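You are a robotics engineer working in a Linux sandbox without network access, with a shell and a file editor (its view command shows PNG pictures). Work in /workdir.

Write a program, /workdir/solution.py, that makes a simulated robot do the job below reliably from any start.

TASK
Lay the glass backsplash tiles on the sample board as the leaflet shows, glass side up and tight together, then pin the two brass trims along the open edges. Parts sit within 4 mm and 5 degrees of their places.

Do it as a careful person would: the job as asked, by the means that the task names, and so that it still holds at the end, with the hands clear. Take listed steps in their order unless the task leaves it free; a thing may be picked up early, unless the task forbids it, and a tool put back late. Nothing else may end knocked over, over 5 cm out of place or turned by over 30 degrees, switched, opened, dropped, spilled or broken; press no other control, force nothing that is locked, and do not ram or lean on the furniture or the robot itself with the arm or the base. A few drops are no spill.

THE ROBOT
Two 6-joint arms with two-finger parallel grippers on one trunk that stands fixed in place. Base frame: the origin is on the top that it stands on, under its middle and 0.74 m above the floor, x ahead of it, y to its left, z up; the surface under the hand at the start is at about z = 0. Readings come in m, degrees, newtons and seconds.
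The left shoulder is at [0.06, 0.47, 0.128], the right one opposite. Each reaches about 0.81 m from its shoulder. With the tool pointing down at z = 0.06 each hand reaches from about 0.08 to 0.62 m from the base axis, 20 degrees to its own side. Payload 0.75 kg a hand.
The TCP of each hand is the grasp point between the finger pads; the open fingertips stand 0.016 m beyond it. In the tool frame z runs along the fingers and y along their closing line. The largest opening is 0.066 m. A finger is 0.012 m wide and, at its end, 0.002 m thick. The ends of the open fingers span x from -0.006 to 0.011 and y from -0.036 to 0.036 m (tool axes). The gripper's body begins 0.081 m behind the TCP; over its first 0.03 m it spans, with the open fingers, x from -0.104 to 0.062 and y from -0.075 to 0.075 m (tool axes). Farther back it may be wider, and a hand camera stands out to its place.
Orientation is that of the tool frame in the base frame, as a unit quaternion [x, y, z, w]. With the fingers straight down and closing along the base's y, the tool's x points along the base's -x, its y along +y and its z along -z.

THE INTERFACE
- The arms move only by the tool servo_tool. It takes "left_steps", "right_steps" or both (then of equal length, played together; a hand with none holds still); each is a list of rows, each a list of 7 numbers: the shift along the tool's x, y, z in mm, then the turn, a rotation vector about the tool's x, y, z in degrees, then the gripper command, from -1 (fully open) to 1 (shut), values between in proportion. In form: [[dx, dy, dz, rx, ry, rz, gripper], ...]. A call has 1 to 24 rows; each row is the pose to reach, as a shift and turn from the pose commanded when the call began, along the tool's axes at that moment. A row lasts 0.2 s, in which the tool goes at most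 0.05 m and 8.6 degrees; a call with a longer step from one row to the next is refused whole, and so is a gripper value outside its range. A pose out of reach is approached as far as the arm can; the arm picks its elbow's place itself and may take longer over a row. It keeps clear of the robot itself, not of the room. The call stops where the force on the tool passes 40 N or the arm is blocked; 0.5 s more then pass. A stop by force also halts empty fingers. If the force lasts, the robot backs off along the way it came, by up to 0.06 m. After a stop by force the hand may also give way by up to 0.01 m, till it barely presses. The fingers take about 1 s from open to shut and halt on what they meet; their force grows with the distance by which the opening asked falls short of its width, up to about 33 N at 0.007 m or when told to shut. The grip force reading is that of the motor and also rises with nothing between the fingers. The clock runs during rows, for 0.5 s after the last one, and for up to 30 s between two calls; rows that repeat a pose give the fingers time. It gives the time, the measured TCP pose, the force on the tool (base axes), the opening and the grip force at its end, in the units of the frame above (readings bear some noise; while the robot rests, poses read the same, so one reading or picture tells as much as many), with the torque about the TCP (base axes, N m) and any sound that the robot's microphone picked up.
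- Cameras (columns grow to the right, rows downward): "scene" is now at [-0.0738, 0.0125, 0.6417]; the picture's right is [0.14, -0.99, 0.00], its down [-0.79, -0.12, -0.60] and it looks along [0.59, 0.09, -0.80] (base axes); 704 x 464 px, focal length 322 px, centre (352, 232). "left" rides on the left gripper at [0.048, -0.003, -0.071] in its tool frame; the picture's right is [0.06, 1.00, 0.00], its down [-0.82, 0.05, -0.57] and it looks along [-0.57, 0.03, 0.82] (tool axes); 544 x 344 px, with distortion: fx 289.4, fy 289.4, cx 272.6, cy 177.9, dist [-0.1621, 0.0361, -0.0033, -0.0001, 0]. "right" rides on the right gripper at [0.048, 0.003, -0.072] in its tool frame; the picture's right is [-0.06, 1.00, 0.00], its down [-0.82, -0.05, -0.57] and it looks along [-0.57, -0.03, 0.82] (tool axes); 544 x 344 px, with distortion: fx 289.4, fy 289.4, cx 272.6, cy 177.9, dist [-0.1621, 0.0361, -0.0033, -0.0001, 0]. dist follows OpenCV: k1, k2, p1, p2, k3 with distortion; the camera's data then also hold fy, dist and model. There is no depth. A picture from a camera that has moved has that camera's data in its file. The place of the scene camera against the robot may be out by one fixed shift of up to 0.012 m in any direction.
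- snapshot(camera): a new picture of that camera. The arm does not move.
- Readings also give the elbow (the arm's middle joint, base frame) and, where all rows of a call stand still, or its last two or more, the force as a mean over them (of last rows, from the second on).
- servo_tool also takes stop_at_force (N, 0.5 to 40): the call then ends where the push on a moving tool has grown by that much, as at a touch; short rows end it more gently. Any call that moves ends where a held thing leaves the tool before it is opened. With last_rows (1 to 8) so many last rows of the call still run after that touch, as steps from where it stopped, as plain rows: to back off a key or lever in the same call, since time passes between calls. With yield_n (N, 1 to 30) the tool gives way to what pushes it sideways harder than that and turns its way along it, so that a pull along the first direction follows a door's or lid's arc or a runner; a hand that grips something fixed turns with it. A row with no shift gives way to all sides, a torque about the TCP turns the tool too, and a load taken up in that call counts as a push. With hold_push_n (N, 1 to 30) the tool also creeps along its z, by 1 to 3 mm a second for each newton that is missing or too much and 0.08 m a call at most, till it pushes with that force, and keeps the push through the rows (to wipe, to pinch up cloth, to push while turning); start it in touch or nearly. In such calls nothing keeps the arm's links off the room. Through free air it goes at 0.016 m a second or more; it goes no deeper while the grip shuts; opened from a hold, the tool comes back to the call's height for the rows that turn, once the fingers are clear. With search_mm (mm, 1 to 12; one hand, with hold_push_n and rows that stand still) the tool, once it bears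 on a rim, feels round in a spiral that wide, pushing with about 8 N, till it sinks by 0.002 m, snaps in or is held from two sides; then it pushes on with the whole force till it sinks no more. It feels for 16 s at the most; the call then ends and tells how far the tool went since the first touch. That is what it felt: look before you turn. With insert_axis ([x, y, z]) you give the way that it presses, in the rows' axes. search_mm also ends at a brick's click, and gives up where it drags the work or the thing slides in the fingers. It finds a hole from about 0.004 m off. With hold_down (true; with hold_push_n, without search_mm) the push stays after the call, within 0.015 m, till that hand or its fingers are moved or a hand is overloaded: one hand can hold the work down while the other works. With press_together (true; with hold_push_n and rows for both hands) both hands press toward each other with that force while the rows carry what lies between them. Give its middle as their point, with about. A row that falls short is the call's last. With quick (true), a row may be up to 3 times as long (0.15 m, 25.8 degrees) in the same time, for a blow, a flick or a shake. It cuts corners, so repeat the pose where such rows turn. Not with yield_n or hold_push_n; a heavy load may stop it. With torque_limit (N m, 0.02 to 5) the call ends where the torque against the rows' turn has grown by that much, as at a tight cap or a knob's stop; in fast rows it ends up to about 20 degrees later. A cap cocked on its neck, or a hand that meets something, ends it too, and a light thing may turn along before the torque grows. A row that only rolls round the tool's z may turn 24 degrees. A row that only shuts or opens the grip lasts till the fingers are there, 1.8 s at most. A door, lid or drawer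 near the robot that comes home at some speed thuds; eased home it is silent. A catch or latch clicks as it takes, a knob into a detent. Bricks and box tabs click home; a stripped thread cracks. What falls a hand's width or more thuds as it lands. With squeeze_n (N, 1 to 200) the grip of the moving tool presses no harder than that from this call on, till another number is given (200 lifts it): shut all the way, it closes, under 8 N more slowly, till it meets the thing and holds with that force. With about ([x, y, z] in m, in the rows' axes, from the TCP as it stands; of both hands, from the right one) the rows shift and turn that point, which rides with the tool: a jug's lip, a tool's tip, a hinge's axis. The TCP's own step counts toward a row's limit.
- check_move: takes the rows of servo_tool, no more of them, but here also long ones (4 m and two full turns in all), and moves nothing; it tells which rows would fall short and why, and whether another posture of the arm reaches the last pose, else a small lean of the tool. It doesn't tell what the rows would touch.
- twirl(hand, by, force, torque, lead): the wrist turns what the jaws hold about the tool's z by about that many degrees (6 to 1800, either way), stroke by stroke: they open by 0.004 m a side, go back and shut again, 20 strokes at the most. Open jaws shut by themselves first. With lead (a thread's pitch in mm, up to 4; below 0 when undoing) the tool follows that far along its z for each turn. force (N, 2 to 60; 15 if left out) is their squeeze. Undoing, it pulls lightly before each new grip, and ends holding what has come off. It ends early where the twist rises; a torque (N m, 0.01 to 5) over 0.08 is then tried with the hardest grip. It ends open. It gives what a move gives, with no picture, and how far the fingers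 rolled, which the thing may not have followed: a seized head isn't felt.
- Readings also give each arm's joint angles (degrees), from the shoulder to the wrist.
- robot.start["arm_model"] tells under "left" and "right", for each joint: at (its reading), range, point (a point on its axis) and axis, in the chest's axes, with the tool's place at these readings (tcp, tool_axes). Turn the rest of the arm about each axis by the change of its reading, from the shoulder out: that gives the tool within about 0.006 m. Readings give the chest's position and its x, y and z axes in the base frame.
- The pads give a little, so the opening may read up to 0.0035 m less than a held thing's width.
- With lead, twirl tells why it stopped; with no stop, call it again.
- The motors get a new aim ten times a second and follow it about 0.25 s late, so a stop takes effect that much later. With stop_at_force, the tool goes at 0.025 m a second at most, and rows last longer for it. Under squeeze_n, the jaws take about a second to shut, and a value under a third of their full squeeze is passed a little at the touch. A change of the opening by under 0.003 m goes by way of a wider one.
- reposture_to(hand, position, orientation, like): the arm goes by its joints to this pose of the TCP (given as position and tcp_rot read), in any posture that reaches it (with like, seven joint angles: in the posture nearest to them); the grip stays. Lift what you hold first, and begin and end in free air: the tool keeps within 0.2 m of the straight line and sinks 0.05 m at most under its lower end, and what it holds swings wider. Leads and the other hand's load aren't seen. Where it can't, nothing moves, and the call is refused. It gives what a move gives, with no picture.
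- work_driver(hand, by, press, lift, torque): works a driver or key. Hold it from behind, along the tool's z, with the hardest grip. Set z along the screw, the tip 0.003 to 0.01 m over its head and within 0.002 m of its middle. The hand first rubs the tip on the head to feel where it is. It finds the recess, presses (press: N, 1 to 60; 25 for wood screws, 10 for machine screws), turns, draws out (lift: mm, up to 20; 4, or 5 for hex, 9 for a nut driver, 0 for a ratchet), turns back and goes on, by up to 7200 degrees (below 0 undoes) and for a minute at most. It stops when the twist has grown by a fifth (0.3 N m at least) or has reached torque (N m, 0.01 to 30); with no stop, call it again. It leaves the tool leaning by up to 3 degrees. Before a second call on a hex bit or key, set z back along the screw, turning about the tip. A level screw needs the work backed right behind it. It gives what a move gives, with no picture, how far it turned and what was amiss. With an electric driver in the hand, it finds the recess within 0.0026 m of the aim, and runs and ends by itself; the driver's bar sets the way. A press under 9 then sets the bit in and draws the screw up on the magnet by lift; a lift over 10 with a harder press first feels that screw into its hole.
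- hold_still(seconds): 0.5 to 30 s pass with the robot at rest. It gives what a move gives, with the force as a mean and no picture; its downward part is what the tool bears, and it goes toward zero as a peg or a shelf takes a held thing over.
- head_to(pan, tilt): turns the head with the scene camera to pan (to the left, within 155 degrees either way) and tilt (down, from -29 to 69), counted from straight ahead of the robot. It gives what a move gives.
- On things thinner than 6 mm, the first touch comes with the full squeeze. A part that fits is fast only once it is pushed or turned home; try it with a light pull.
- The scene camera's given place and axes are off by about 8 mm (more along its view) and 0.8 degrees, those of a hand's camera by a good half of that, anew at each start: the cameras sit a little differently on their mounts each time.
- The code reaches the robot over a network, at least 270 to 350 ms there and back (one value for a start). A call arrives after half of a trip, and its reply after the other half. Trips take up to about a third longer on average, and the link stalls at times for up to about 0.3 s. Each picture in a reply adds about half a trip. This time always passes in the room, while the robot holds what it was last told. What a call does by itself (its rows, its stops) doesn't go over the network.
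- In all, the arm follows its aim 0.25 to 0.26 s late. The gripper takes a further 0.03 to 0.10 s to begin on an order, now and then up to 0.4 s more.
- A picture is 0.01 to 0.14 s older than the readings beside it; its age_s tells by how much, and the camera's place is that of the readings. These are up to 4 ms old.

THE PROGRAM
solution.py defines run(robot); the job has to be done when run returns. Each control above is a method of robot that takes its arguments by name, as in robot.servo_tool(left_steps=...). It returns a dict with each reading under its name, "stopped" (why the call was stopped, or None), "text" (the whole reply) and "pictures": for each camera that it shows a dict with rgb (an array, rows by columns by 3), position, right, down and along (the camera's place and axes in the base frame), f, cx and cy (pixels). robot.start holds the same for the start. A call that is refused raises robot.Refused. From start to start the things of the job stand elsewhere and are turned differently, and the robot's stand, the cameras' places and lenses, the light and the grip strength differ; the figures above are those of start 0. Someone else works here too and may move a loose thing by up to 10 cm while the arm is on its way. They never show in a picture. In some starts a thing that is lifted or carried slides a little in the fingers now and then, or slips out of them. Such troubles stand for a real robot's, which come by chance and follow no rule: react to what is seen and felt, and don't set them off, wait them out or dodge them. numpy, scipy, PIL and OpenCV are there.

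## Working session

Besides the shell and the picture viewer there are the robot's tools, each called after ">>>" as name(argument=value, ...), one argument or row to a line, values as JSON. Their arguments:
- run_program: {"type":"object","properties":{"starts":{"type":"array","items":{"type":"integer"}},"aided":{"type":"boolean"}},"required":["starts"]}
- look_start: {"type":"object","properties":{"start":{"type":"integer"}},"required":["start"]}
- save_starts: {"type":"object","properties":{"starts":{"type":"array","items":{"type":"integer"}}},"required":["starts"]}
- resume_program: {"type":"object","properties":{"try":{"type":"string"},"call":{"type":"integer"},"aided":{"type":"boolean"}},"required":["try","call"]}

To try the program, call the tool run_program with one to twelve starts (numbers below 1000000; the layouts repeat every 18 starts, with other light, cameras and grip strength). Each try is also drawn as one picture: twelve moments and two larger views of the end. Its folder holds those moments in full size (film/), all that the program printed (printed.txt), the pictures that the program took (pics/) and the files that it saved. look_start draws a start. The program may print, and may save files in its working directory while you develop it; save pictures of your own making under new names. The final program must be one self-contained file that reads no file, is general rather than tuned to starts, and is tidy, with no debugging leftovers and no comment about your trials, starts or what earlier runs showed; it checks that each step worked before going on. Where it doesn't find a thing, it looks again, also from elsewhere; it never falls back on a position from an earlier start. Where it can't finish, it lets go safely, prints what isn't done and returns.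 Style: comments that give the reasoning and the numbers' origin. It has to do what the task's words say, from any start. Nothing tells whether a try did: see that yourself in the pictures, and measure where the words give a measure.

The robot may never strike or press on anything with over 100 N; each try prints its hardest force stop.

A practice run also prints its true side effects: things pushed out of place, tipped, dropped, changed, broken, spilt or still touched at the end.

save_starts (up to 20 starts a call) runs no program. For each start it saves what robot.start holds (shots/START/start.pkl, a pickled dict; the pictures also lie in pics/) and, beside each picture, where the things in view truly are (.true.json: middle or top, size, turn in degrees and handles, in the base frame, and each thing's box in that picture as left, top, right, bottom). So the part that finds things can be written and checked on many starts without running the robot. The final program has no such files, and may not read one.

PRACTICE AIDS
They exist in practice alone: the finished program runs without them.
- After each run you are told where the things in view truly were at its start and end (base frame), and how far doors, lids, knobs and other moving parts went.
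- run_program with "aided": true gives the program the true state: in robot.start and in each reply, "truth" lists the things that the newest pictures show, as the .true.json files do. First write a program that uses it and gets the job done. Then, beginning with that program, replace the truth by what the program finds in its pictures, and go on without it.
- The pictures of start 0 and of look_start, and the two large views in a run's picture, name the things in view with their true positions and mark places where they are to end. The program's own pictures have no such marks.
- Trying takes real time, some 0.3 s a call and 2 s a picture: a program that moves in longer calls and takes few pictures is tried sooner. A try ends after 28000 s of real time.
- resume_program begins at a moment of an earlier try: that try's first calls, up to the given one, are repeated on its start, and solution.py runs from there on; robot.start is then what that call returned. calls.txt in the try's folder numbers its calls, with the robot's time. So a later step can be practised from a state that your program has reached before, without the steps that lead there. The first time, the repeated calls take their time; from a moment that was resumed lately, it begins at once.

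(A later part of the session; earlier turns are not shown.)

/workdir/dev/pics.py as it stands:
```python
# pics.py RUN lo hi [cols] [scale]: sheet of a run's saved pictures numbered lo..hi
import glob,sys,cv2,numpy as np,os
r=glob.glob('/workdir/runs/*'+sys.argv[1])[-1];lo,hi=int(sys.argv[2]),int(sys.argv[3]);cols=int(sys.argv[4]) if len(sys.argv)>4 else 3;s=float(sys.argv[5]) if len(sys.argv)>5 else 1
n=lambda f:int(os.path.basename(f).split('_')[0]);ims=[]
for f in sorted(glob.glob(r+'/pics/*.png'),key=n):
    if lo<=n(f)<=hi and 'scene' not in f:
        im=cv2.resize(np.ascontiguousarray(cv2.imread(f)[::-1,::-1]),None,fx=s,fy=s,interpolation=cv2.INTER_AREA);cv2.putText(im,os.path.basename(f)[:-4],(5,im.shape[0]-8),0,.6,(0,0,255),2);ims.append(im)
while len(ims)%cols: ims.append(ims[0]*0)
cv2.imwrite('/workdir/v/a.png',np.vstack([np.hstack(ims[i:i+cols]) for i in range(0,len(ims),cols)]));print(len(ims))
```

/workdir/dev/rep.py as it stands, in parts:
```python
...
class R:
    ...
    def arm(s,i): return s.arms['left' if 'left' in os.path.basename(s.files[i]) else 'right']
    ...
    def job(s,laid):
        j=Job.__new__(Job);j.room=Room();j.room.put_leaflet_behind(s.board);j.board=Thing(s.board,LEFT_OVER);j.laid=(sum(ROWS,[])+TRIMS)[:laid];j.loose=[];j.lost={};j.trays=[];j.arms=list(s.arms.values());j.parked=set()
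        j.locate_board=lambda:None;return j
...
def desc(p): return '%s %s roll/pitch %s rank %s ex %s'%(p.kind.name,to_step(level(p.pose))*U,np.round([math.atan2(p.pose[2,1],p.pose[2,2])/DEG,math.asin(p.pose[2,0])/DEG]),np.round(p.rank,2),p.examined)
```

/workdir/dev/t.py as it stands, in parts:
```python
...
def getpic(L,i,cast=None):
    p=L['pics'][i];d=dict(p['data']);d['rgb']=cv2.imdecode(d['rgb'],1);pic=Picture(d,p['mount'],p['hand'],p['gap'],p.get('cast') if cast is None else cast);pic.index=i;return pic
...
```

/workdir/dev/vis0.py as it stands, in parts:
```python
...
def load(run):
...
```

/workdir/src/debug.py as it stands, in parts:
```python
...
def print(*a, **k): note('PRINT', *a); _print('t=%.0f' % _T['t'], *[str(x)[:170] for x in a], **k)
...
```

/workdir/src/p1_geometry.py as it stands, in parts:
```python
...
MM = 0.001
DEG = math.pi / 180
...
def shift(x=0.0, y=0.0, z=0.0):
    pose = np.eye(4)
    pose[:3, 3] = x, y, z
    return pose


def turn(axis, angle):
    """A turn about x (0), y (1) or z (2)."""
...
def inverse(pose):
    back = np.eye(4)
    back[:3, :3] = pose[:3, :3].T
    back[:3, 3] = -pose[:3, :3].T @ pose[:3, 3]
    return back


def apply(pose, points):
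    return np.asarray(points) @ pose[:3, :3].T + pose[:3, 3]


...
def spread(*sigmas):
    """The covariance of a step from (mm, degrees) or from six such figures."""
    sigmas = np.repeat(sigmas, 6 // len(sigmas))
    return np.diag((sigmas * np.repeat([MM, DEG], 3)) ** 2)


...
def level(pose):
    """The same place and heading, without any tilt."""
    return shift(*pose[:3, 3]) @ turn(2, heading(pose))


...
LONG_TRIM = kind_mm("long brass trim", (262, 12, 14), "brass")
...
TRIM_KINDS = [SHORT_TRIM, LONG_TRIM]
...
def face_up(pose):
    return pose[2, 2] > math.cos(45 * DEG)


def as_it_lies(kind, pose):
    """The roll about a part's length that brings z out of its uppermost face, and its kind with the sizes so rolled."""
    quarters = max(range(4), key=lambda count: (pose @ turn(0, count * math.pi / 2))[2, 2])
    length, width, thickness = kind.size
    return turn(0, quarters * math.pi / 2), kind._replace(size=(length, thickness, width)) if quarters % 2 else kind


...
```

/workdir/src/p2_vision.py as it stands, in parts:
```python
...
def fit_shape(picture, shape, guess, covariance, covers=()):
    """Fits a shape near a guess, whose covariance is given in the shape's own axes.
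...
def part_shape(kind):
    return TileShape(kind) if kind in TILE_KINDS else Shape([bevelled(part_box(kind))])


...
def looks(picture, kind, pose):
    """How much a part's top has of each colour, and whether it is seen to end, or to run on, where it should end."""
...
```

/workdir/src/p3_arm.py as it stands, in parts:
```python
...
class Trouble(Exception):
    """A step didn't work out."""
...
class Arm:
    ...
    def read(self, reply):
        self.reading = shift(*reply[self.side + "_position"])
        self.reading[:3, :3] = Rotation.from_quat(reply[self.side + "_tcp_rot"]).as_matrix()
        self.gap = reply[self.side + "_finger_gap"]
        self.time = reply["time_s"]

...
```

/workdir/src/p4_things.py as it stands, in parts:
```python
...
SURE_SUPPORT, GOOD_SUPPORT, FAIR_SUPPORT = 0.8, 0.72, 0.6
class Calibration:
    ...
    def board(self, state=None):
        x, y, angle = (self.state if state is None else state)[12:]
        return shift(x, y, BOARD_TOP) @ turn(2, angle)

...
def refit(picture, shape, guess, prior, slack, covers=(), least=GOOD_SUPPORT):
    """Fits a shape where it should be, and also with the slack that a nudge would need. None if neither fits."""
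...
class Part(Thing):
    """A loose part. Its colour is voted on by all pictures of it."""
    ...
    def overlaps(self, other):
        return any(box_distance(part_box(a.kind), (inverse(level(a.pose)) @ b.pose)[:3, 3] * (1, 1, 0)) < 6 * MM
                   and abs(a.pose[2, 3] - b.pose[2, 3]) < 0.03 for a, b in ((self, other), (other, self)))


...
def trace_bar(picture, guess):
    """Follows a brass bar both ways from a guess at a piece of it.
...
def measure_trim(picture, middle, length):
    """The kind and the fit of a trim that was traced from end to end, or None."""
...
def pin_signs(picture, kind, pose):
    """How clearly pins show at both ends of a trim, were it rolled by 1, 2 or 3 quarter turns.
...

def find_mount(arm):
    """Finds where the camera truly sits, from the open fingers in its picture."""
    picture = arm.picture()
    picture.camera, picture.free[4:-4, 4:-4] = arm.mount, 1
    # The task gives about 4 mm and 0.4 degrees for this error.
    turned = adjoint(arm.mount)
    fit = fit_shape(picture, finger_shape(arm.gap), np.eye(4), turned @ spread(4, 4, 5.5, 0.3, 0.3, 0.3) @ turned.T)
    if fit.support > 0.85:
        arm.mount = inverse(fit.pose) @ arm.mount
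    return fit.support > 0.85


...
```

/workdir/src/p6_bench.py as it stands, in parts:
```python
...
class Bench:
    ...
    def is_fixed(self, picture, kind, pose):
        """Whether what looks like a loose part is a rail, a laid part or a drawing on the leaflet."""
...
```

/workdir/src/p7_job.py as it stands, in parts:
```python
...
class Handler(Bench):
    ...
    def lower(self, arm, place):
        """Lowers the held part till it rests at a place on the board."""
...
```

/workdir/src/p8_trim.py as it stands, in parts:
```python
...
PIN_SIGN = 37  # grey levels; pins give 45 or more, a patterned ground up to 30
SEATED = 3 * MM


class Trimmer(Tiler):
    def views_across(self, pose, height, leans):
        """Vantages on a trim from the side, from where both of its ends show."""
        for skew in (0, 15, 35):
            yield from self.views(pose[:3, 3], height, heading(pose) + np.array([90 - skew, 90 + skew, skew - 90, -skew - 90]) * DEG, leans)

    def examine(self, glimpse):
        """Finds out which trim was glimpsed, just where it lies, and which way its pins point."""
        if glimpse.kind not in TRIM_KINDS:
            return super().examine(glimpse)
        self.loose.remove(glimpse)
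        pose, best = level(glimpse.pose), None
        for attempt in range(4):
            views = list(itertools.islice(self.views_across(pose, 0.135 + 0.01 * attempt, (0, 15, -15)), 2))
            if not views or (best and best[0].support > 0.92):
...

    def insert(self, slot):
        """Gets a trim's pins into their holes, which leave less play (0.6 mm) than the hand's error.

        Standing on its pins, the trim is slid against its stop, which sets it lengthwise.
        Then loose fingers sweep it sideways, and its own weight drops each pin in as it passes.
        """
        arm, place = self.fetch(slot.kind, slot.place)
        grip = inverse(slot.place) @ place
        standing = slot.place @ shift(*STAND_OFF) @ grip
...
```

```bash
cd /workdir; export OMP_NUM_THREADS=1; cat > dev/tside2.py <<'E'
exec(open('/workdir/dev/rep.py').read())
D=pickle.load(open('/workdir/v/trimset.pkl','rb'))
items=[]
for d in D:
    pic=getpic(dict(pics={0:d['p']}),0);items.append((d['run'],d['i'],pic,level(d['guess']),d['T']))
r=R('039_start123')
for i,y,a in [(568,17,-.7),(571,17,-.7),(573,17,-.7),(576,17,-.7),(594,17,-.7),(597,17,-.7),(599,17,-.7),(603,17,-.7),(617,24,2.5),(633,24,2.5),(636,24,2.5),(639,24,2.5),(642,24,2.5),(660,24,2.5),(663,24,2.5)]+[(i,44,.4) for i in (674,678,680,683,699,702,704,707,723,726,728,731,744,747)]:
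    g=r.board@shift(-.024,y*MM,.018)@turn(2,a*DEG)
    items.append(('123',i,r.pic(i),g,[dict(name=LONG_TRIM.name,tilt=80,centre=g[:3,3])]))
out=[]
for run,i,pic,g,T in items:
    middle,length,ended=trace_bar(pic,g)
    m=length>.1 and ended and measure_trim(pic,middle,length)
    if not m:
        if run=='123': print(run,i,'not measured',round(length,3),ended)
        continue
    kind,fit=m;t=[t for t in T if t['name']==kind.name]
    tilt=t[0]['tilt'] if t else None
    side=fit_shape(pic,part_shape(kind),fit.pose@turn(0,math.pi/2),spread(2.5,6,3,1,.7,3))
    up=fit_shape(pic,part_shape(kind),fit.pose,spread(2.5,3,6,1,3,.7))
    s=[pin_signs(pic,kind,p) for p in (fit.pose,side.pose@turn(0,-math.pi/2))]
    eye=apply(inverse(fit.pose),pic.camera[:3,3])
    out.append((run,i,pic,kind,fit,tilt))
    print(run,i,kind.name[:5],'tilt',tilt,'view %.0f'%(math.atan2(eye[1],eye[2])/DEG),'up %.2f %.2f side %.2f'%(fit.support,up.support,side.support),np.round(s[0]),np.round(s[1]))
E
timeout 400 python3 dev/tside2.py
```

```text
022_start11 107 short tilt 0 view -23 up 0.98 0.98 side 0.92 [1. 0. 0.] [1. 0. 1.]
022_start11 113 short tilt 3 view -22 up 0.96 0.96 side 0.94 [4. 3. 2.] [5. 1. 2.]
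022_start11 121 long  tilt 4 view 22 up 1.00 1.00 side 0.88 [11.  0.  3.] [9. 2. 4.]
022_start4 121 short tilt 0 view 5 up 1.00 1.00 side 0.57 [ 7.  0. 17.] [7. 0. 9.]
022_start4 129 long  tilt 0 view 19 up 0.95 0.96 side 0.94 [0. 0. 0.] [3. 0. 3.]
022_start5 112 short tilt 0 view -21 up 0.99 0.99 side 0.86 [4. 0. 0.] [3. 0. 2.]
022_start5 120 long  tilt 0 view -19 up 0.98 0.98 side 0.80 [6. 0. 2.] [7. 0. 3.]
022_start8 102 short tilt 0 view -3 up 1.00 1.00 side 0.70 [2. 0. 1.] [4. 0. 1.]
022_start8 110 long  tilt 4 view -3 up 1.00 1.00 side 0.87 [1. 0. 1.] [1. 0. 3.]
024_start14 103 short tilt 0 view -3 up 1.00 1.00 side 0.76 [0. 0. 0.] [0. 1. 0.]
024_start14 111 long  tilt 0 view 20 up 0.97 0.98 side 0.92 [ 1.  0. 10.] [ 2.  0. 10.]
024_start14 115 long  tilt 0 view 3 up 0.98 0.99 side 0.71 [7. 0. 7.] [16.  0.  4.]
024_start37 109 short tilt 0 view -19 up 0.99 0.99 side 0.95 [2. 1. 1.] [2. 1. 1.]
024_start37 117 long  tilt 0 view -19 up 0.99 0.99 side 0.92 [4. 0. 2.] [ 8.  0. 18.]
024_start37 121 long  tilt 0 view -20 up 1.00 1.00 side 0.95 [1. 0. 4.] [1. 0. 4.]
024_start38 114 short tilt 6 view -21 up 0.98 0.98 side 0.91 [7. 1. 7.] [7. 1. 5.]
024_start38 122 long  tilt 0 view 22 up 0.97 0.98 side 0.91 [0. 1. 3.] [4. 1. 3.]
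024_start42 114 short tilt 0 view -2 up 1.00 1.00 side 0.53 [0. 1. 0.] [0. 1. 0.]
024_start42 118 short tilt 0 view -18 up 0.99 0.99 side 0.87 [4. 0. 0.] [6. 0. 2.]
024_start42 127 long  tilt 4 view 1 up 0.99 0.99 side 0.67 [4. 1. 0.] [8. 0. 1.]
024_start46 112 short tilt 0 view 21 up 0.99 0.99 side 0.96 [3. 1. 2.] [4. 1. 1.]
024_start46 120 long  tilt 0 view -20 up 0.98 0.98 side 0.84 [1. 1. 3.] [1. 1. 3.]
024_start48 110 short tilt 0 view 19 up 0.98 0.98 side 0.93 [0. 0. 2.] [3. 0. 6.]
024_start48 114 short tilt 0 view -20 up 1.00 1.00 side 0.94 [1. 1. 1.] [2. 0. 1.]
024_start48 122 long  tilt 4 view 18 up 0.98 0.98 side 0.89 [1. 0. 8.] [3. 1. 9.]
024_start49 94 short tilt 0 view 3 up 0.98 0.99 side 0.48 [4. 1. 6.] [4. 0. 4.]
024_start49 98 short tilt 0 view 35 up 1.00 1.00 side 0.98 [1. 0. 1.] [0. 0. 1.]
024_start49 106 long  tilt 0 view -4 up 1.00 1.00 side 0.96 [0. 0. 1.] [3. 0. 3.]
024_start51 100 short tilt 0 view 21 up 0.97 0.97 side 0.94 [0. 1. 4.] [1. 2. 4.]
024_start51 104 short tilt 0 view 20 up 0.86 0.85 side 0.82 [ 1.  2. 14.] [ 5.  1. 16.]
024_start51 106 short tilt 0 view -3 up 0.93 0.93 side 0.52 [4. 0. 8.] [3. 0. 7.]
024_start51 114 long  tilt 3 view -3 up 1.00 1.00 side 0.52 [5. 0. 8.] [4. 0. 8.]
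024_start51 118 long  tilt 0 view 21 up 0.99 0.99 side 0.90 [3. 0. 5.] [5. 0. 7.]
024_start52 109 short tilt 6 view -20 up 0.99 0.99 side 0.96 [7. 0. 8.] [7. 0. 8.]
024_start52 134 long  tilt 0 view 19 up 0.98 0.98 side 0.92 [0. 0. 0.] [0. 0. 1.]
024_start53 128 short tilt 0 view -21 up 0.97 0.97 side 0.95 [3. 1. 2.] [3. 0. 7.]
024_start53 136 long  tilt 4 view 3 up 0.97 0.98 side 0.95 [4. 0. 2.] [3. 0. 2.]
024_start9 95 short tilt 0 view 2 up 1.00 1.00 side 0.52 [0. 0. 2.] [0. 1. 3.]
024_start9 103 long  tilt 180 view 18 up 0.97 0.96 side 0.92 [11. 78.  5.] [13. 18. 12.]
024_start9 110 long  tilt 0 view 19 up 0.99 0.99 side 0.95 [0. 0. 5.] [0. 0. 4.]
035_start1 175 short tilt 0 view -2 up 1.00 1.00 side 0.50 [2. 0. 1.] [10.  0.  1.]
035_start1 180 short tilt 180 view 19 up 0.94 0.94 side 0.86 [ 4. 66. 12.] [ 2. 72.  9.]
035_start1 184 short tilt 179 view 20 up 0.98 0.97 side 0.86 [ 5. 40.  4.] [ 3. 43.  3.]
035_start1 191 short tilt 0 view 17 up 1.00 1.00 side 0.93 [ 3.  0. 34.] [ 2.  0. 13.]
035_start1 199 long  tilt 0 view -20 up 0.99 0.99 side 0.95 [2. 1. 0.] [ 5.  1. 11.]
035_start1 203 long  tilt 0 view -20 up 0.98 0.98 side 0.91 [2. 0. 4.] [3. 0. 4.]
035_start10 200 short tilt 0 view -20 up 0.98 0.98 side 0.96 [1. 0. 7.] [0. 0. 7.]
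035_start10 208 short tilt 90 view 16 up 0.93 0.91 side 0.75 [ 14.   1. 100.] [ 2.  2. 22.]
035_start10 215 short tilt 0 view -20 up 0.97 0.97 side 0.90 [1. 0. 1.] [1. 0. 1.]
035_start10 223 long  tilt 0 view -18 up 0.97 0.97 side 0.93 [0. 0. 1.] [0. 0. 0.]
035_start10 230 long  tilt 0 view -18 up 0.99 0.99 side 0.95 [1. 0. 2.] [3. 0. 2.]
035_start12 186 short tilt 0 view 21 up 0.98 0.98 side 0.95 [0. 6. 2.] [1. 0. 2.]
035_start12 191 short tilt 0 view -21 up 0.99 0.99 side 0.96 [4. 0. 4.] [4. 1. 4.]
035_start12 201 long  tilt 4 view 20 up 0.94 0.94 side 0.84 [ 2.  0. 11.] [2. 0. 8.]
035_start12 206 long  tilt 0 view -22 up 0.99 0.99 side 0.95 [2. 0. 1.] [1. 0. 1.]
035_start13 212 short tilt 0 view 3 up 1.00 1.00 side 0.71 [2. 0. 8.] [2. 0. 6.]
035_start13 230 short tilt 0 view 21 up 0.98 0.98 side 0.95 [5. 1. 2.] [8. 1. 2.]
035_start13 238 long  tilt 46 view -2 up 0.95 0.96 side 0.74 [ 0.  0. 21.] [ 2.  0. 33.]
035_start13 244 long  tilt 2 view 20 up 0.94 0.93 side 0.80 [8. 0. 2.] [8. 0. 2.]
035_start16 205 short tilt 6 view -21 up 1.00 1.00 side 0.96 [6. 0. 5.] [6. 0. 4.]
035_start16 216 short tilt 0 view -18 up 0.99 0.99 side 0.93 [0. 0. 1.] [1. 0. 1.]
035_start16 224 long  tilt 0 view -18 up 0.99 0.99 side 0.93 [3. 0. 0.] [3. 0. 0.]
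035_start16 231 long  tilt 90 view 16 up 0.87 0.89 side 0.77 [ 3.  1. 50.] [ 2.  1. 49.]
035_start16 232 long  tilt 90 view 17 up 0.90 0.91 side 0.74 [ 0.  0. 55.] [ 1.  0. 55.]
035_start16 233 long  tilt 90 view -5 up 0.88 0.91 side 1.00 [ 1.  0. 43.] [ 0.  0. 64.]
035_start16 246 long  tilt 0 view -20 up 0.98 0.98 side 0.87 [0. 0. 0.] [0. 0. 2.]
035_start22 248 short tilt 0 view 3 up 0.98 0.98 side 0.61 [ 8.  0. 13.] [5. 0. 4.]
035_start22 254 short tilt 90 view 15 up 0.90 0.90 side 0.82 [135.   1.   3.] [114.   0.   4.]
035_start22 260 short tilt 90 view 16 up 0.73 0.96 side 0.69 [ 3.  1. 82.] [  1.   0. 100.]
035_start22 261 short tilt 90 view -17 up 0.85 0.60 side 0.93 [  1.   3. 161.] [  4.   1. 128.]
035_start22 262 short tilt 90 view -16 up 0.81 0.72 side 0.81 [  1.   1. 158.] [  1.   1. 141.]
035_start22 263 short tilt 90 view 16 up 0.95 0.99 side 0.55 [ 4.  0. 79.] [ 3.  0. 84.]
035_start22 267 short tilt 90 view 16 up 0.80 0.90 side 0.64 [ 1.  1. 49.] [ 2.  1. 13.]
035_start22 273 short tilt 90 view 14 up 0.99 0.99 side 0.51 [ 4.  0. 55.] [ 3.  0. 55.]
035_start22 280 short tilt 0 view -20 up 1.00 1.00 side 0.83 [1. 1. 0.] [1. 0. 0.]
035_start22 290 long  tilt 90 view -5 up 0.77 0.88 side 1.00 [51.  0.  0.] [48.  0.  0.]
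035_start22 292 long  tilt 90 view 12 up 0.99 0.99 side 0.73 [128.   0.   1.] [136.   0.   1.]
035_start22 300 long  tilt 0 view -19 up 0.99 0.99 side 0.85 [1. 0. 1.] [2. 0. 2.]
035_start3 155 short tilt 4 view 20 up 1.00 1.00 side 0.86 [2. 1. 6.] [1. 0. 5.]
035_start3 162 short tilt 77 view 19 up 0.85 0.85 side 0.56 [86.  2.  1.] [29.  2.  0.]
035_start3 163 short tilt 77 view 18 up 0.92 0.93 side 0.59 [95.  9.  1.] [92.  9.  1.]
035_start3 178 short tilt 0 view 18 up 0.99 0.99 side 0.92 [4. 0. 3.] [7. 1. 4.]
035_start3 186 long  tilt 180 view 3 up 1.00 1.00 side 0.86 [  9. 187.   5.] [14.  1.  9.]
035_start3 193 long  tilt 0 view -17 up 0.99 0.99 side 0.94 [1. 0. 2.] [1. 0. 5.]
035_start3 198 long  tilt 0 view 18 up 0.99 0.97 side 0.93 [2. 0. 1.] [1. 0. 1.]
035_start5 180 short tilt 0 view 19 up 0.99 0.99 side 0.94 [0. 0. 3.] [0. 0. 5.]
035_start5 192 short tilt 0 view -20 up 0.98 0.98 side 0.96 [4. 0. 1.] [4. 0. 2.]
035_start5 200 long  tilt 0 view -19 up 0.99 0.99 side 0.83 [4. 1. 1.] [8. 1. 3.]
035_start5 212 long  tilt 0 view 19 up 0.98 0.98 side 0.91 [0. 0. 1.] [1. 0. 1.]
035_start6 180 short tilt 0 view -4 up 1.00 1.00 side 0.89 [3. 1. 0.] [3. 1. 2.]
035_start6 192 short tilt 0 view -33 up 1.00 1.00 side 0.98 [10.  2.  8.] [11.  3.  6.]
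035_start6 200 long  tilt 4 view 3 up 0.96 0.96 side 0.89 [4. 0. 1.] [6. 0. 1.]
035_start7 196 short tilt 0 view -5 up 1.00 0.99 side 0.89 [2. 0. 1.] [2. 0. 2.]
035_start7 200 short tilt 0 view -21 up 0.98 0.98 side 0.94 [0. 0. 1.] [1. 0. 1.]
035_start7 208 long  tilt 4 view 22 up 0.99 0.99 side 0.93 [6. 1. 3.] [6. 1. 3.]
035_start7 215 long  tilt 0 view -20 up 0.96 0.95 side 0.91 [1. 0. 2.] [3. 0. 4.]
035_start7 226 long  tilt 0 view -33 up 0.99 0.99 side 0.96 [2. 1. 0.] [2. 1. 1.]
035_start8 226 short tilt 0 view -4 up 1.00 1.00 side 0.96 [3. 0. 1.] [4. 0. 1.]
035_start8 232 short tilt 90 view 14 up 0.99 0.99 side 0.57 [ 2.  0. 97.] [ 4.  0. 61.]
035_start8 236 short tilt 90 view 15 up 0.95 0.97 side 0.60 [ 2.  0. 60.] [ 2.  0. 60.]
035_start8 240 short tilt 90 view -15 up 0.96 0.96 side 0.75 [43.  0.  4.] [19.  0.  4.]
035_start8 244 short tilt 90 view -16 up 0.79 0.95 side 0.78 [62.  0.  3.] [62.  0.  2.]
035_start8 245 short tilt 90 view 4 up 0.90 0.91 side 0.95 [20.  0.  1.] [19.  0.  0.]
035_start8 246 short tilt 90 view 5 up 0.85 0.91 side 1.00 [10.  0.  1.] [86.  0.  1.]
035_start8 247 short tilt 90 view -15 up 0.96 0.96 side 0.86 [58.  0.  1.] [43.  0.  2.]
035_start8 251 short tilt 90 view 15 up 0.99 0.99 side 0.52 [ 4.  0. 83.] [ 4.  1. 60.]
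035_start8 258 short tilt 0 view 34 up 1.00 1.00 side 0.97 [3. 3. 8.] [6. 3. 6.]
035_start8 268 long  tilt 4 view 19 up 0.94 0.94 side 0.82 [0. 1. 8.] [8. 0. 6.]
035_start8 275 long  tilt 5 view 19 up 0.74 0.77 side 0.79 [0. 1. 1.] [0. 1. 1.]
035_start8 276 long  tilt 5 view 20 up 0.90 0.89 side 0.87 [1. 0. 3.] [4. 0. 4.]
035_start8 277 long  tilt 5 view -2 up 0.95 0.94 side 0.60 [1. 0. 0.] [1. 0. 1.]
123 568 not measured 0.212 False
123 571 not measured 0.252 False
123 573 not measured 0.28 True
123 576 not measured 0.228 True
123 594 long  tilt 80 view 19 up 0.79 0.87 side 0.61 [0. 1. 5.] [4. 1. 5.]
123 597 long  tilt 80 view -5 up 0.79 0.81 side 0.94 [4. 1. 5.] [6. 0. 5.]
123 599 long  tilt 80 view -5 up 0.81 0.82 side 0.92 [38.  0.  4.] [29.  0.  2.]
123 603 not measured 0.276 True
123 617 long  tilt 80 view 18 up 0.81 0.80 side 0.67 [33.  0. 14.] [18.  0.  1.]
123 633 long  tilt 80 view 17 up 0.84 0.92 side 0.77 [25.  1. 17.] [15.  0.  7.]
123 636 long  tilt 80 view -5 up 0.85 0.87 side 0.97 [21.  0.  3.] [29.  0.  3.]
123 639 long  tilt 80 view -4 up 0.84 0.88 side 0.90 [21.  0.  4.] [23.  0.  4.]
123 642 long  tilt 80 view 14 up 0.97 0.97 side 0.83 [23.  1.  2.] [12.  1.  9.]
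123 660 long  tilt 80 view -4 up 0.79 0.89 side 0.97 [37.  1.  4.] [26.  1.  3.]
123 663 long  tilt 80 view 14 up 0.96 0.96 side 0.80 [31.  0.  4.] [12.  1.  6.]
123 674 long  tilt 80 view 20 up 0.82 0.85 side 0.93 [12.  1. 20.] [13.  1. 19.]
123 678 not measured 0.284 True
123 680 long  tilt 80 view -16 up 0.75 0.67 side 0.76 [62.  1. 26.] [51.  0. 32.]
123 683 not measured 0.188 False
123 699 long  tilt 80 view -16 up 0.80 0.76 side 0.52 [65.  0. 20.] [51.  5. 16.]
123 702 not measured 0.12 False
123 704 long  tilt 80 view 17 up 0.80 0.77 side 0.90 [25.  1. 17.] [22.  0. 16.]
123 707 not measured 0.22 True
123 723 long  tilt 80 view 18 up 0.82 0.85 side 0.92 [20.  1. 20.] [20.  1. 16.]
123 726 not measured 0.288 True
123 728 long  tilt 80 view -16 up 0.72 0.63 side 0.76 [62.  1. 25.] [52.  0. 32.]
123 731 not measured 0.28 True
123 744 long  tilt 80 view 20 up 0.86 0.88 side 0.89 [85.  0.  5.] [90.  0.  2.]
123 747 long  tilt 80 view -15 up 0.80 0.70 side 0.68 [24.  1. 12.] [ 5.  0. 25.]
```

```bash
cd /workdir; export OMP_NUM_THREADS=1; grep -n -A8 -E "^def (as_it_lies|level|face_up|heading)" src/p1_geometry.py; grep "pick True.*trim" runs/02[2-9]*/notes.txt runs/03*/notes.txt | awk '$NF>11.8' | cut -d: -f1 | uniq -c
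python3 - <<'E'
import re
p='/workdir/src/p4_things.py';s=open(p).read()
s=s.replace('''def find_mount(arm):''','''Sighting = namedtuple("Sighting", "kind fit hand sure plumb on_side signs")


def sight_trim(picture, kind, upright):
    """What a picture tells of a trim that was fitted as if upright. On its side, it is 2 mm wider and lower."""
    rolled = fit_shape(picture, part_shape(kind), upright.pose @ turn(0, math.pi / 2), spread(2.5, 6, 3, 1, 0.7, 3))
    on_side = rolled.support > max(upright.support + 0.04, 0.88)
    fit = rolled._replace(pose=rolled.pose @ turn(0, -math.pi / 2)) if on_side else upright
    # A slanting view mixes width and height, so only a plumb one can rule out that it lies on its side.
    _, aside, height = apply(inverse(level(fit.pose)), picture.camera[:3, 3])
    return Sighting(kind, fit, picture.hand, upright.support > 0.92, abs(aside) < 0.15 * height, on_side, pin_signs(picture, kind, fit.pose))


def find_mount(arm):''')
open(p,'w').write(s)
p='/workdir/src/p8_trim.py';s=open(p).read()
a=s.index('    def examine(self, glimpse):');b=s.index('    def insert(self, slot):')
s=s[:a]+'''    def sightings(self, glimpse):
        """Looks at a glimpsed trim from either side till it is sure, and from straight above if it may have rolled over."""
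        pose, sightings = level(glimpse.pose), []
        for attempt in range(5):
            settled = attempt == 4 or any(each.sure for each in sightings)
            roll_known = not glimpse.astray or any(each.plumb or each.signs.max() > PIN_SIGN for each in sightings)
            views = list(itertools.islice(self.views_across(pose, 0.135 + 0.01 * attempt, [PLUMB_LEAN] if settled else (0, 15, -15)), 2))
            if not views or (settled and (roll_known or not sightings)):
                break
            picture = self.look(*views[0 if settled else attempt % len(views)])
            middle, length, ended = trace_bar(picture, pose)
            if length < 0.1:
                if attempt > 0:
                    break
                continue
            measured = ended and measure_trim(picture, middle, length)
            if not measured and glimpse.astray:
                # One that has fallen may lie too aslant to be traced, but then its kind is known.
                upright = glimpse.pose @ as_it_lies(glimpse.kind, glimpse.pose)[0]
                fit = refit(picture, part_shape(glimpse.kind), upright, spread(4, 3), spread(12, 6), least=SURE_SUPPORT)
                measured = fit and looks(picture, glimpse.kind, fit.pose).whole and (glimpse.kind, fit)
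            if measured and not self.is_fixed(picture, measured[0], measured[1].pose):
                sightings.append(sight_trim(picture, *measured))
                middle = sightings[-1].fit.pose
            pose = level(middle)
        return sightings

    def examine(self, glimpse):
        """Finds out which trim was glimpsed, just where it lies, and which way its pins point."""
        if glimpse.kind not in TRIM_KINDS:
            return super().examine(glimpse)
        self.loose.remove(glimpse)
        sightings = self.sightings(glimpse)
        if not sightings:
            return
        best = max(sightings, key=lambda each: each.fit.support)
        sightings = [each for each in sightings if each.kind == best.kind] if glimpse.astray else [best]
        signs = np.max([each.signs for each in sightings], 0)
        quarters = 0
        if signs.max() > PIN_SIGN:
            quarters = signs.argmax() + 1
        elif glimpse.astray and (abs(glimpse.pose[2, 2]) < 0.5 or any(each.on_side for each in sightings)):
            quarters = 1 if signs[0] > signs[2] else 3
        part = Part(best.kind, best.fit.pose @ turn(0, quarters * math.pi / 2), spread(3, 1.5), best.hand, (True, 2.0), glimpse.astray)
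        part.examined = True
        self.loose = [other for other in self.loose if not other.overlaps(part) and not (other.kind == part.kind and other.examined)] + [part]

    def pick(self, arm, part, grip):
        """The fingers feel it if a trim that seemed upright lies on its side."""
        picked = super().pick(arm, part, grip)
        if picked and part.kind in TRIM_KINDS and face_up(part.pose) and arm.gap > UPRIGHT_GAP:
            arm.load.hold = arm.load.hold @ turn(0, math.pi / 2)
            raise Trouble(f"the {part.kind.name} lies on its side")
        return picked

'''+s[b:]
s=s.replace('''SEATED = 3 * MM
''','''PLUMB_LEAN = 15  # degrees; the hand's camera then looks nearly straight down on what it views
UPRIGHT_GAP = 12.5 * MM  # a trim's width reads 11.3 mm between the pads, its height 13.4 mm
SEATED = 3 * MM
''')
open(p,'w').write(s)
E
cat > dev/tside3.py <<'E'
exec(open('/workdir/dev/rep.py').read())
r=R('039_start123')
for ids,y,a in [((568,571,573,576,597),17,-.7),((594,597,599,603,597),17,-.7),((617,633,642,636,636),24,2.5),((633,636,639,642,660),24,2.5),((663,660,660,660,660),24,2.5),((674,678,680,683,707),44,.4),((699,702,704,707,707),44,.4),((723,726,728,731,707),44,.4),((744,747,707,707,707),44,.4)]:
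    j=r.job(12);it=iter(ids);used=[]
    j.views=lambda *a,**k:[(None,None)]*2
    def look(*a):
        used.append(next(it));return r.pic(used[-1])
    j.look=look
    g=Part(LONG_TRIM,r.board@shift(-.028,y*MM,.014)@turn(2,a*DEG),spread(4,3),astray=True);j.loose=[g];j.examine(g)
    print(used,[desc(p) for p in j.loose])
D=pickle.load(open('/workdir/v/trimset.pkl','rb'))
from collections import Counter
C=Counter()
for d in D:
    pic=getpic(dict(pics={0:d['p']}),0);middle,length,ended=trace_bar(pic,level(d['guess']))
    m=length>.1 and ended and measure_trim(pic,middle,length)
    if m:
        s=sight_trim(pic,*m);t=[t['tilt'] for t in d['T'] if t['name']==m[0].name]
        C[(round(t[0]/90) if t else None,'plumb' if s.plumb else 'slant','side' if s.on_side else '-','pins' if s.signs.max()>PIN_SIGN else '-')]+=1
for k in sorted(C): print(k,C[k])
E
timeout 400 python3 dev/tside3.py; cat dev/x_trim1.py | head -60; cat dev/x_white.py
```

```text
88:def heading(pose):
89-    return math.atan2(pose[1, 0], pose[0, 0])
90-
91-
92:def level(pose):
93-    """The same place and heading, without any tilt."""
94-    return shift(*pose[:3, 3]) @ turn(2, heading(pose))
95-
96-
97-def wrap(angle):
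98-    return (angle + math.pi) % (2 * math.pi) - math.pi
99-
100-
--
216:def face_up(pose):
217-    return pose[2, 2] > math.cos(45 * DEG)
218-
219-
220:def as_it_lies(kind, pose):
221-    """The roll about a part's length that brings z out of its uppermost face, and its kind with the sizes so rolled."""
222-    quarters = max(range(4), key=lambda count: (pose @ turn(0, count * math.pi / 2))[2, 2])
223-    length, width, thickness = kind.size
224-    return turn(0, quarters * math.pi / 2), kind._replace(size=(length, thickness, width)) if quarters % 2 else kind
225-
226-
227-def tile_ends(kind, pose):
228-    """Poses in the middle of the upper edge at each end of a tile, with x pointing over it and z out of its upper face."""
      1 runs/025_start10/notes.txt
      2 runs/025_start15/notes.txt
      1 runs/025_start4/notes.txt
      1 runs/025_start6/notes.txt
      1 runs/031_start0/notes.txt
      1 runs/031_start10/notes.txt
      1 runs/031_start3/notes.txt
      2 runs/031_start5/notes.txt
      2 runs/031_start8/notes.txt
      1 runs/031_start9/notes.txt
      1 runs/035_start10/notes.txt
      1 runs/035_start13/notes.txt
      2 runs/035_start16/notes.txt
      2 runs/035_start22/notes.txt
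      1 runs/035_start3/notes.txt
      2 runs/035_start5/notes.txt
      1 runs/035_start6/notes.txt
      1 runs/035_start7/notes.txt
      1 runs/035_start8/notes.txt
[568, 571, 573] ['long brass trim [365.57  63.64  13.5    0.     0.    90.37] roll/pitch [-91.   3.] rank [1. 2.] ex True']
[594, 597, 599, 603] ['long brass trim [358.22  85.96  36.22   0.     0.    88.03] roll/pitch [-11.  -3.] rank [1. 2.] ex True']
[617] ['long brass trim [351.93  79.94  33.53   0.     0.    92.73] roll/pitch [85.  0.] rank [1. 2.] ex True']
[633, 636] ['long brass trim [349.97  79.27  38.31   0.     0.    92.07] roll/pitch [-6.  1.] rank [1. 2.] ex True']
[663, 660] ['long brass trim [349.69  85.74  37.01   0.     0.    92.08] roll/pitch [-2. -2.] rank [1. 2.] ex True']
[674, 678, 680] ['long brass trim [328.7   83.34  38.06   0.     0.    90.45] roll/pitch [100.  -1.] rank [1. 2.] ex True']
[699] ['long brass trim [328.6   83.72  38.25   0.     0.    90.47] roll/pitch [100.  -1.] rank [1. 2.] ex True']
[723, 726] ['long brass trim [328.7   80.99  38.22   0.     0.    89.81] roll/pitch [100.   0.] rank [1. 2.] ex True']
[744, 747] ['long brass trim [326.05  82.95  32.43   0.     0.    89.08] roll/pitch [95.  2.] rank [1. 2.] ex True']
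(0, 'plumb', '-', '-') 21
(0, 'slant', '-', '-') 62
(1, 'plumb', '-', '-') 1
(1, 'plumb', 'side', '-') 1
(1, 'plumb', 'side', 'pins') 3
(1, 'slant', '-', 'pins') 18
(1, 'slant', 'side', 'pins') 1
(2, 'plumb', '-', 'pins') 1
(2, 'slant', '-', 'pins') 3
def _truth(j, slot):
    T = {t['name']: t for t in _T['truth']}
    t, b = T.get(slot.kind.name), T.get('sample board')
    if not t or not b: return 'no truth'
    B = shift(*b['centre'][:2], BOARD_TOP) @ turn(2, b['yaw'] * DEG)
    r = inverse(B @ slot.place) @ shift(*t['centre']) @ turn(2, t['yaw'] * DEG)
    return 'TRUE %s z%.0f y%.0f t%s B%s' % (r[:2, 3] * 1e3, t['centre'][2] * 1e3 - 23, (heading(r) / DEG + 90) % 180 - 90, t['tilt'], [round(v * 1e3) for v in b['centre'][:2]])
def _probe(self, tag, arm, slot, at):
    arm.picture(); d = (self.board.pose @ slot.place)[:3, :3].T @ (arm.hand[:3, 3] - at(0, 0)[:3, 3]) * 1e3
    note('   ', tag, d, 'gap %.1f' % (arm.gap * 1e3), _truth(self, slot))
Job.probe = _probe
def _work(self):
    for slot in TRIMS:
        self.examine_trims(slot.kind); arm, place = self.fetch(slot)
        for k in range(N_TRIALS):
            self.insert(arm, slot, place)
            lean = math.atan2(inverse(arm.load.hold)[0, 2], -inverse(arm.load.hold)[2, 2])
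            part = self.let_go(arm, 12 * MM); arm.picture(); res = _truth(self, slot); print(slot.kind.name[:5], arm.side, res)
            if k == N_TRIALS - 1: break
            z = float(res.split(' z')[1].split()[0]) * MM
            pose = self.board.pose @ shift(z=z) @ place; grip = grip_pose(slot.kind, lean) @ shift(z=-3.5 * MM + z / 3)
            arm.move(pose @ shift(z=15 * MM) @ grip); arm.move((pose @ grip, CAREFUL_STEP), pressing=True)
            hand = arm.hand; arm.move(0.0, pressing=True); part.pose = pose; self.loose.remove(part); arm.load = Load(part, hand)
            arm.move((above(hand), SLIDE_STEP))
        self.loose.remove(part); self.laid.append(slot)
Job.work = _work
N_TRIALS = 4
# puts the white half tile on its face, takes it for face up, and lets fetch find out
MAX_CALLS, MAX_CPU = 420, 500
def _flip(self, kind):
    global part_shape
    self.find(kind); part = self.stock(kind)[0]; part.pose = part.pose @ turn(0, math.pi); real = part_shape
    def mirrored(k):
        return Shape([Box(b.low * (1, 1, 0) - b.high * (0, 0, 1), b.high * (1, 1, 0) - b.low * (0, 0, 1), b.colour) for b in real(k).backed.boxes])
    part_shape = mirrored
    try: self.turn_over(part)
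    finally: part_shape = real
    note('FLIPPED', [(t['name'], t['tilt']) for t in _T['truth'] if t['name'] == kind.name])
_rim0 = rim_width
def rim_width(*a):
    r = _rim0(*a); _T.setdefault('rims', []).append(r and round(float(r) * 1e3, 2)); return r
def _said(j, r, p):
    t = min((t for t in _T['truth'] if t['name'] == p.kind.name), key=lambda t: math.dist(t['centre'], p.pose[:3, 3]))
    print(p.kind.name, _T.pop('rims', []), 'up %.0f true tilt' % p.pose[2, 2], t['tilt'])
_wrap(Job, 'check_side', _said)
def _flipped(self):
    if not _T.get('flipped'):
        _flip(self, WHITE_HALF); _T['flipped'] = True
def _work(self):
    self.insist(self.calibrate); self.insist(self.survey)
    self.insist(_flipped, self)
    self.look_for(WHITE_HALF, self.loose.pop().pose[:3, 3])
    self.insist(self.fetch, WHITE_HALF, ROWS[2][0].place)
    self.empty_hands()
    self.look_for(WHITE_HALF, self.loose.pop().pose[:3, 3])
Job.work = _work
Job.finish = lambda self: None
```

```bash
cd /workdir; export OMP_NUM_THREADS=1; python3 - <<'E'
s=open('/workdir/dev/tside3.py').read()
s=s.replace("r=R('039_start123')\n","""r=R('039_start123')
_s0=sight_trim
def sight_trim(p,k,u):
    s=_s0(p,k,u)
    if VERB: print('    up %.2f fit %.2f z %.0f roll %.0f'%(u.support,s.fit.support,s.fit.pose[2,3]*1e3,math.atan2(s.fit.pose[2,1],s.fit.pose[2,2])/DEG),'plumb' if s.plumb else '','side' if s.on_side else '',np.round(s.signs))
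    return s
VERB=True
""").replace("D=pickle","VERB=False\nif len(sys.argv)>1: sys.exit()\nD=pickle")
open('/workdir/dev/tside3.py','w').write(s)
E
timeout 400 python3 dev/tside3.py 1; python3 dev/pics.py 039_start123 568 576 2 1.5
```

```text
    up 0.93 fit 0.93 z 13 roll -1   [14.  1. 45.]
[568, 571, 573] ['long brass trim [365.57  63.64  13.5    0.     0.    90.37] roll/pitch [-91.   3.] rank [1. 2.] ex True']
    up 0.79 fit 0.79 z 26 roll -1   [10.  1.  4.]
    up 0.86 fit 0.86 z 38 roll -5 plumb  [6. 0. 5.]
    up 0.91 fit 0.91 z 38 roll -6 plumb  [27.  0.  1.]
    up 0.94 fit 0.94 z 36 roll -11   [33.  0.  5.]
[594, 597, 599, 603] ['long brass trim [358.22  85.96  36.22   0.     0.    88.03] roll/pitch [-11.  -3.] rank [1. 2.] ex True']
    up 0.93 fit 0.93 z 34 roll -5   [38.  0. 14.]
[617] ['long brass trim [351.93  79.94  33.53   0.     0.    92.73] roll/pitch [85.  0.] rank [1. 2.] ex True']
    up 0.84 fit 0.84 z 35 roll -1   [30.  0.  9.]
    up 0.95 fit 0.95 z 38 roll -6 plumb  [27.  0.  3.]
[633, 636] ['long brass trim [349.97  79.27  38.31   0.     0.    92.07] roll/pitch [-6.  1.] rank [1. 2.] ex True']
    up 0.96 fit 0.96 z 37 roll -2   [31.  0.  4.]
    up 0.94 fit 0.94 z 37 roll -6 plumb  [27.  1.  4.]
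[663, 660] ['long brass trim [349.69  85.74  37.01   0.     0.    92.08] roll/pitch [-2. -2.] rank [1. 2.] ex True']
    up 0.86 fit 0.92 z 39 roll 1  side [13.  1. 19.]
    up 0.74 fit 0.74 z 39 roll 2   [52.  0. 22.]
    up 0.99 fit 0.99 z 38 roll 10   [64.  0. 27.]
[674, 678, 680] ['long brass trim [328.7   83.34  38.06   0.     0.    90.45] roll/pitch [100.  -1.] rank [1. 2.] ex True']
    up 0.99 fit 0.99 z 38 roll 10   [57.  0. 23.]
[699] ['long brass trim [328.6   83.72  38.25   0.     0.    90.47] roll/pitch [100.  -1.] rank [1. 2.] ex True']
    up 0.79 fit 0.92 z 39 roll 0  side [20.  1. 18.]
    up 0.97 fit 0.97 z 38 roll 10   [56.  0. 25.]
[723, 726] ['long brass trim [328.7   80.99  38.22   0.     0.    89.81] roll/pitch [100.   0.] rank [1. 2.] ex True']
    up 0.83 fit 0.83 z 40 roll 0   [91.  0.  5.]
    up 0.94 fit 0.94 z 32 roll 5   [32.  0. 11.]
[744, 747] ['long brass trim [326.05  82.95  32.43   0.     0.    89.08] roll/pitch [95.  2.] rank [1. 2.] ex True']
4
```

View /workdir/v/a.png

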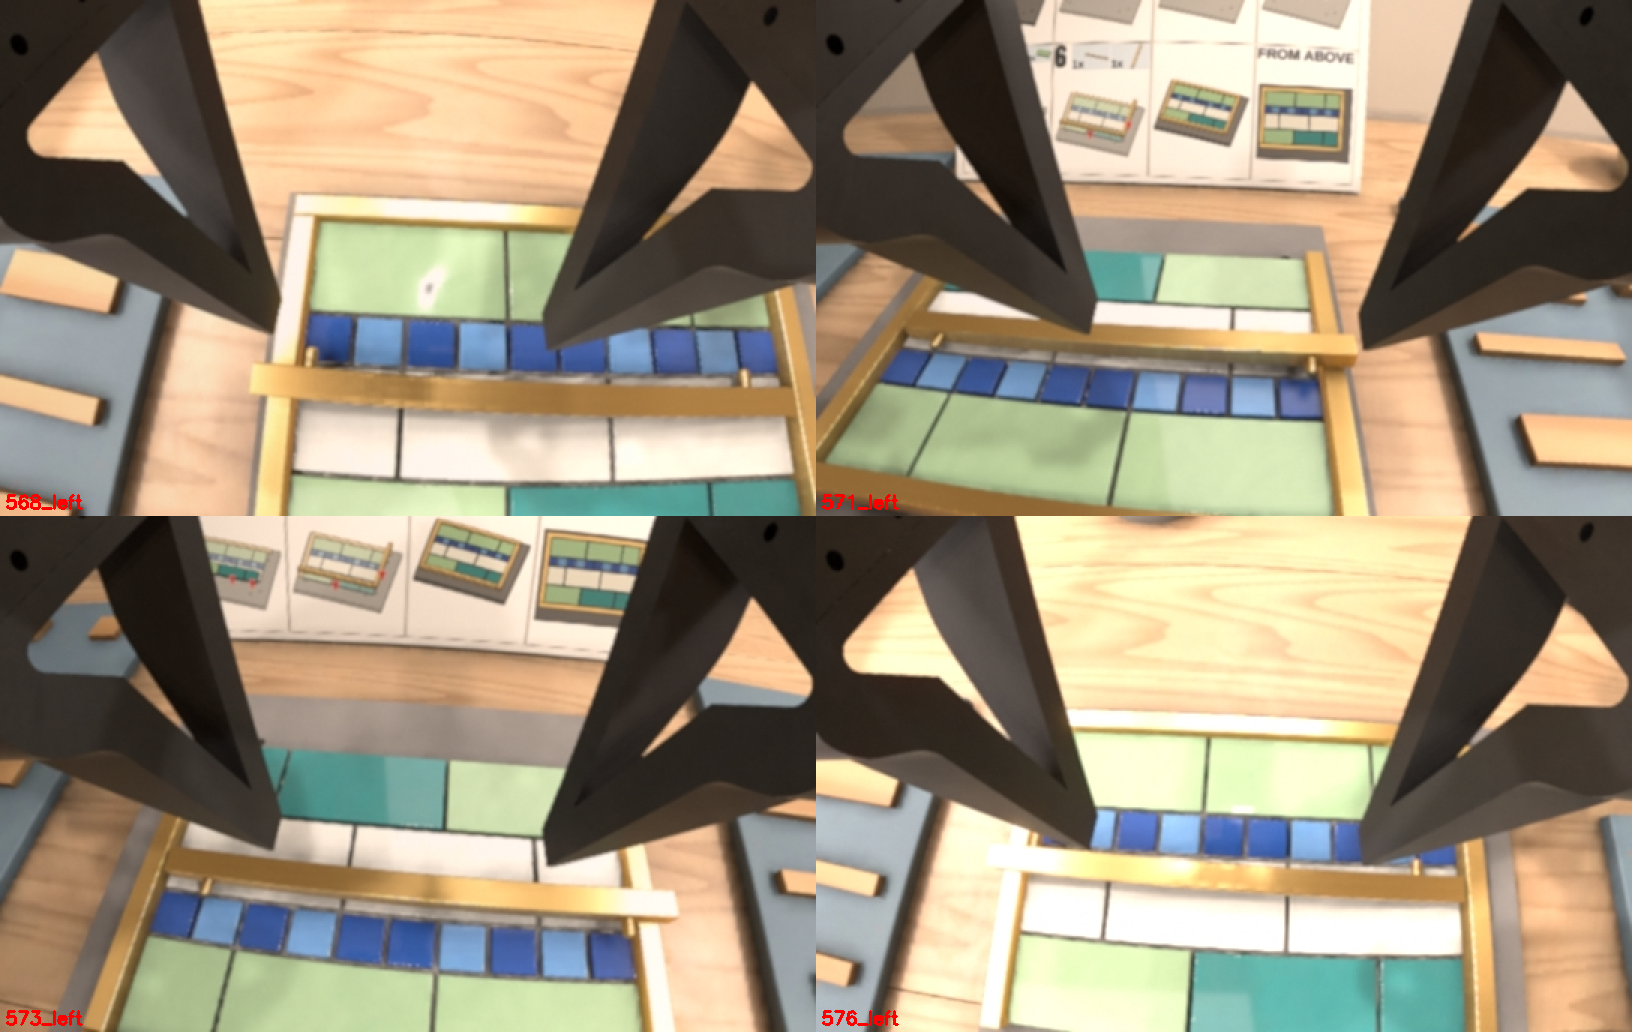

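```bash
cd /workdir; export OMP_NUM_THREADS=1; python3 - <<'E'
p='/workdir/src/p4_things.py';s=open(p).read()
a=s.index('def sight_trim(');b=s.index('def find_mount(arm):')
s=s[:a]+'''def sight_trim(picture, kind, fit):
    """What a picture tells of a trim that was fitted as if upright. On its side, it is 2 mm wider and lower."""
    unrolled = fit.pose @ turn(0, -math.atan2(fit.pose[2, 1], fit.pose[2, 2]))
    upright = fit_shape(picture, part_shape(kind), unrolled, spread(2.5, 3, 6, 1, 3, 0.7))
    lying = fit_shape(picture, part_shape(kind), unrolled @ turn(0, math.pi / 2), spread(2.5, 6, 3, 1, 0.7, 3))
    on_side = lying.support > max(upright.support + 0.04, 0.88)
    if on_side:
        fit = lying._replace(pose=lying.pose @ turn(0, -math.pi / 2))
    # A slanting view mixes width and height, so only a plumb one can rule out that it lies on its side.
    _, aside, height = apply(inverse(unrolled), picture.camera[:3, 3])
    return Sighting(kind, fit, picture.hand, abs(aside) < 0.15 * height, on_side, pin_signs(picture, kind, fit.pose))


'''+s[b:]
s=s.replace('"kind fit hand sure plumb on_side signs"','"kind fit hand plumb on_side signs"')
open(p,'w').write(s)
p='/workdir/src/p8_trim.py';s=open(p).read()
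s=s.replace("any(each.sure for each in sightings)","any(each.fit.support > 0.92 and not each.on_side for each in sightings)")
open(p,'w').write(s)
E
timeout 400 python3 dev/tside3.py
```

```text
    up 0.93 fit 0.93 z 13 roll -1   [14.  1. 45.]
[568, 571, 573] ['long brass trim [365.57  63.64  13.5    0.     0.    90.37] roll/pitch [-91.   3.] rank [1. 2.] ex True']
    up 0.79 fit 0.79 z 26 roll -1   [10.  1.  4.]
    up 0.86 fit 0.95 z 39 roll 0 plumb side [5. 0. 5.]
    up 0.74 fit 0.92 z 39 roll 0 plumb side [32.  0.  2.]
    up 0.94 fit 0.94 z 36 roll -11   [33.  0.  5.]
[594, 597, 599, 603] ['long brass trim [356.55  78.9   38.72   0.     0.    88.49] roll/pitch [90.  2.] rank [1. 2.] ex True']
    up 0.93 fit 0.93 z 34 roll -5   [38.  0. 14.]
[617] ['long brass trim [351.93  79.94  33.53   0.     0.    92.73] roll/pitch [85.  0.] rank [1. 2.] ex True']
    up 0.84 fit 0.84 z 35 roll -1   [30.  0.  9.]
    up 0.95 fit 0.98 z 39 roll 0 plumb side [29.  0.  3.]
    up 0.98 fit 0.98 z 37 roll -2   [22.  0.  2.]
[633, 636, 639, 642] ['long brass trim [350.08  83.78  37.09   0.     0.    92.62] roll/pitch [88. -0.] rank [1. 2.] ex True']
    up 0.96 fit 0.96 z 37 roll -2   [31.  0.  4.]
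    up 0.94 fit 0.97 z 37 roll -0 plumb side [27.  1.  3.]
[663, 660] ['long brass trim [349.94  79.51  37.41   0.     0.    91.89] roll/pitch [90.  1.] rank [1. 2.] ex True']
    up 0.86 fit 0.93 z 39 roll -0  side [12.  0. 19.]
    up 0.76 fit 0.76 z 39 roll 2   [52.  0. 22.]
    up 0.78 fit 0.78 z 38 roll 2   [64.  0. 25.]
[674, 678, 680, 683] ['long brass trim [328.18  85.15  39.2    0.     0.    90.05] roll/pitch [90. -2.] rank [1. 2.] ex True']
    up 0.99 fit 0.99 z 38 roll 10   [57.  0. 23.]
[699] ['long brass trim [328.6   83.72  38.25   0.     0.    90.47] roll/pitch [100.  -1.] rank [1. 2.] ex True']
    up 0.79 fit 0.93 z 39 roll 0  side [20.  1. 18.]
    up 0.97 fit 0.97 z 38 roll 10   [56.  0. 25.]
[723, 726] ['long brass trim [328.7   80.99  38.22   0.     0.    89.81] roll/pitch [100.   0.] rank [1. 2.] ex True']
    up 0.83 fit 0.83 z 40 roll 0   [91.  0.  5.]
    up 0.94 fit 0.94 z 32 roll 5   [32.  0. 11.]
[744, 747] ['long brass trim [326.05  82.95  32.43   0.     0.    89.08] roll/pitch [95.  2.] rank [1. 2.] ex True']
(0, 'plumb', '-', '-') 21
(0, 'slant', '-', '-') 62
(1, 'plumb', '-', '-') 1
(1, 'plumb', 'side', '-') 1
(1, 'plumb', 'side', 'pins') 3
(1, 'slant', '-', 'pins') 18
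(1, 'slant', 'side', 'pins') 1
(2, 'plumb', '-', 'pins') 1
(2, 'slant', '-', 'pins') 3
```

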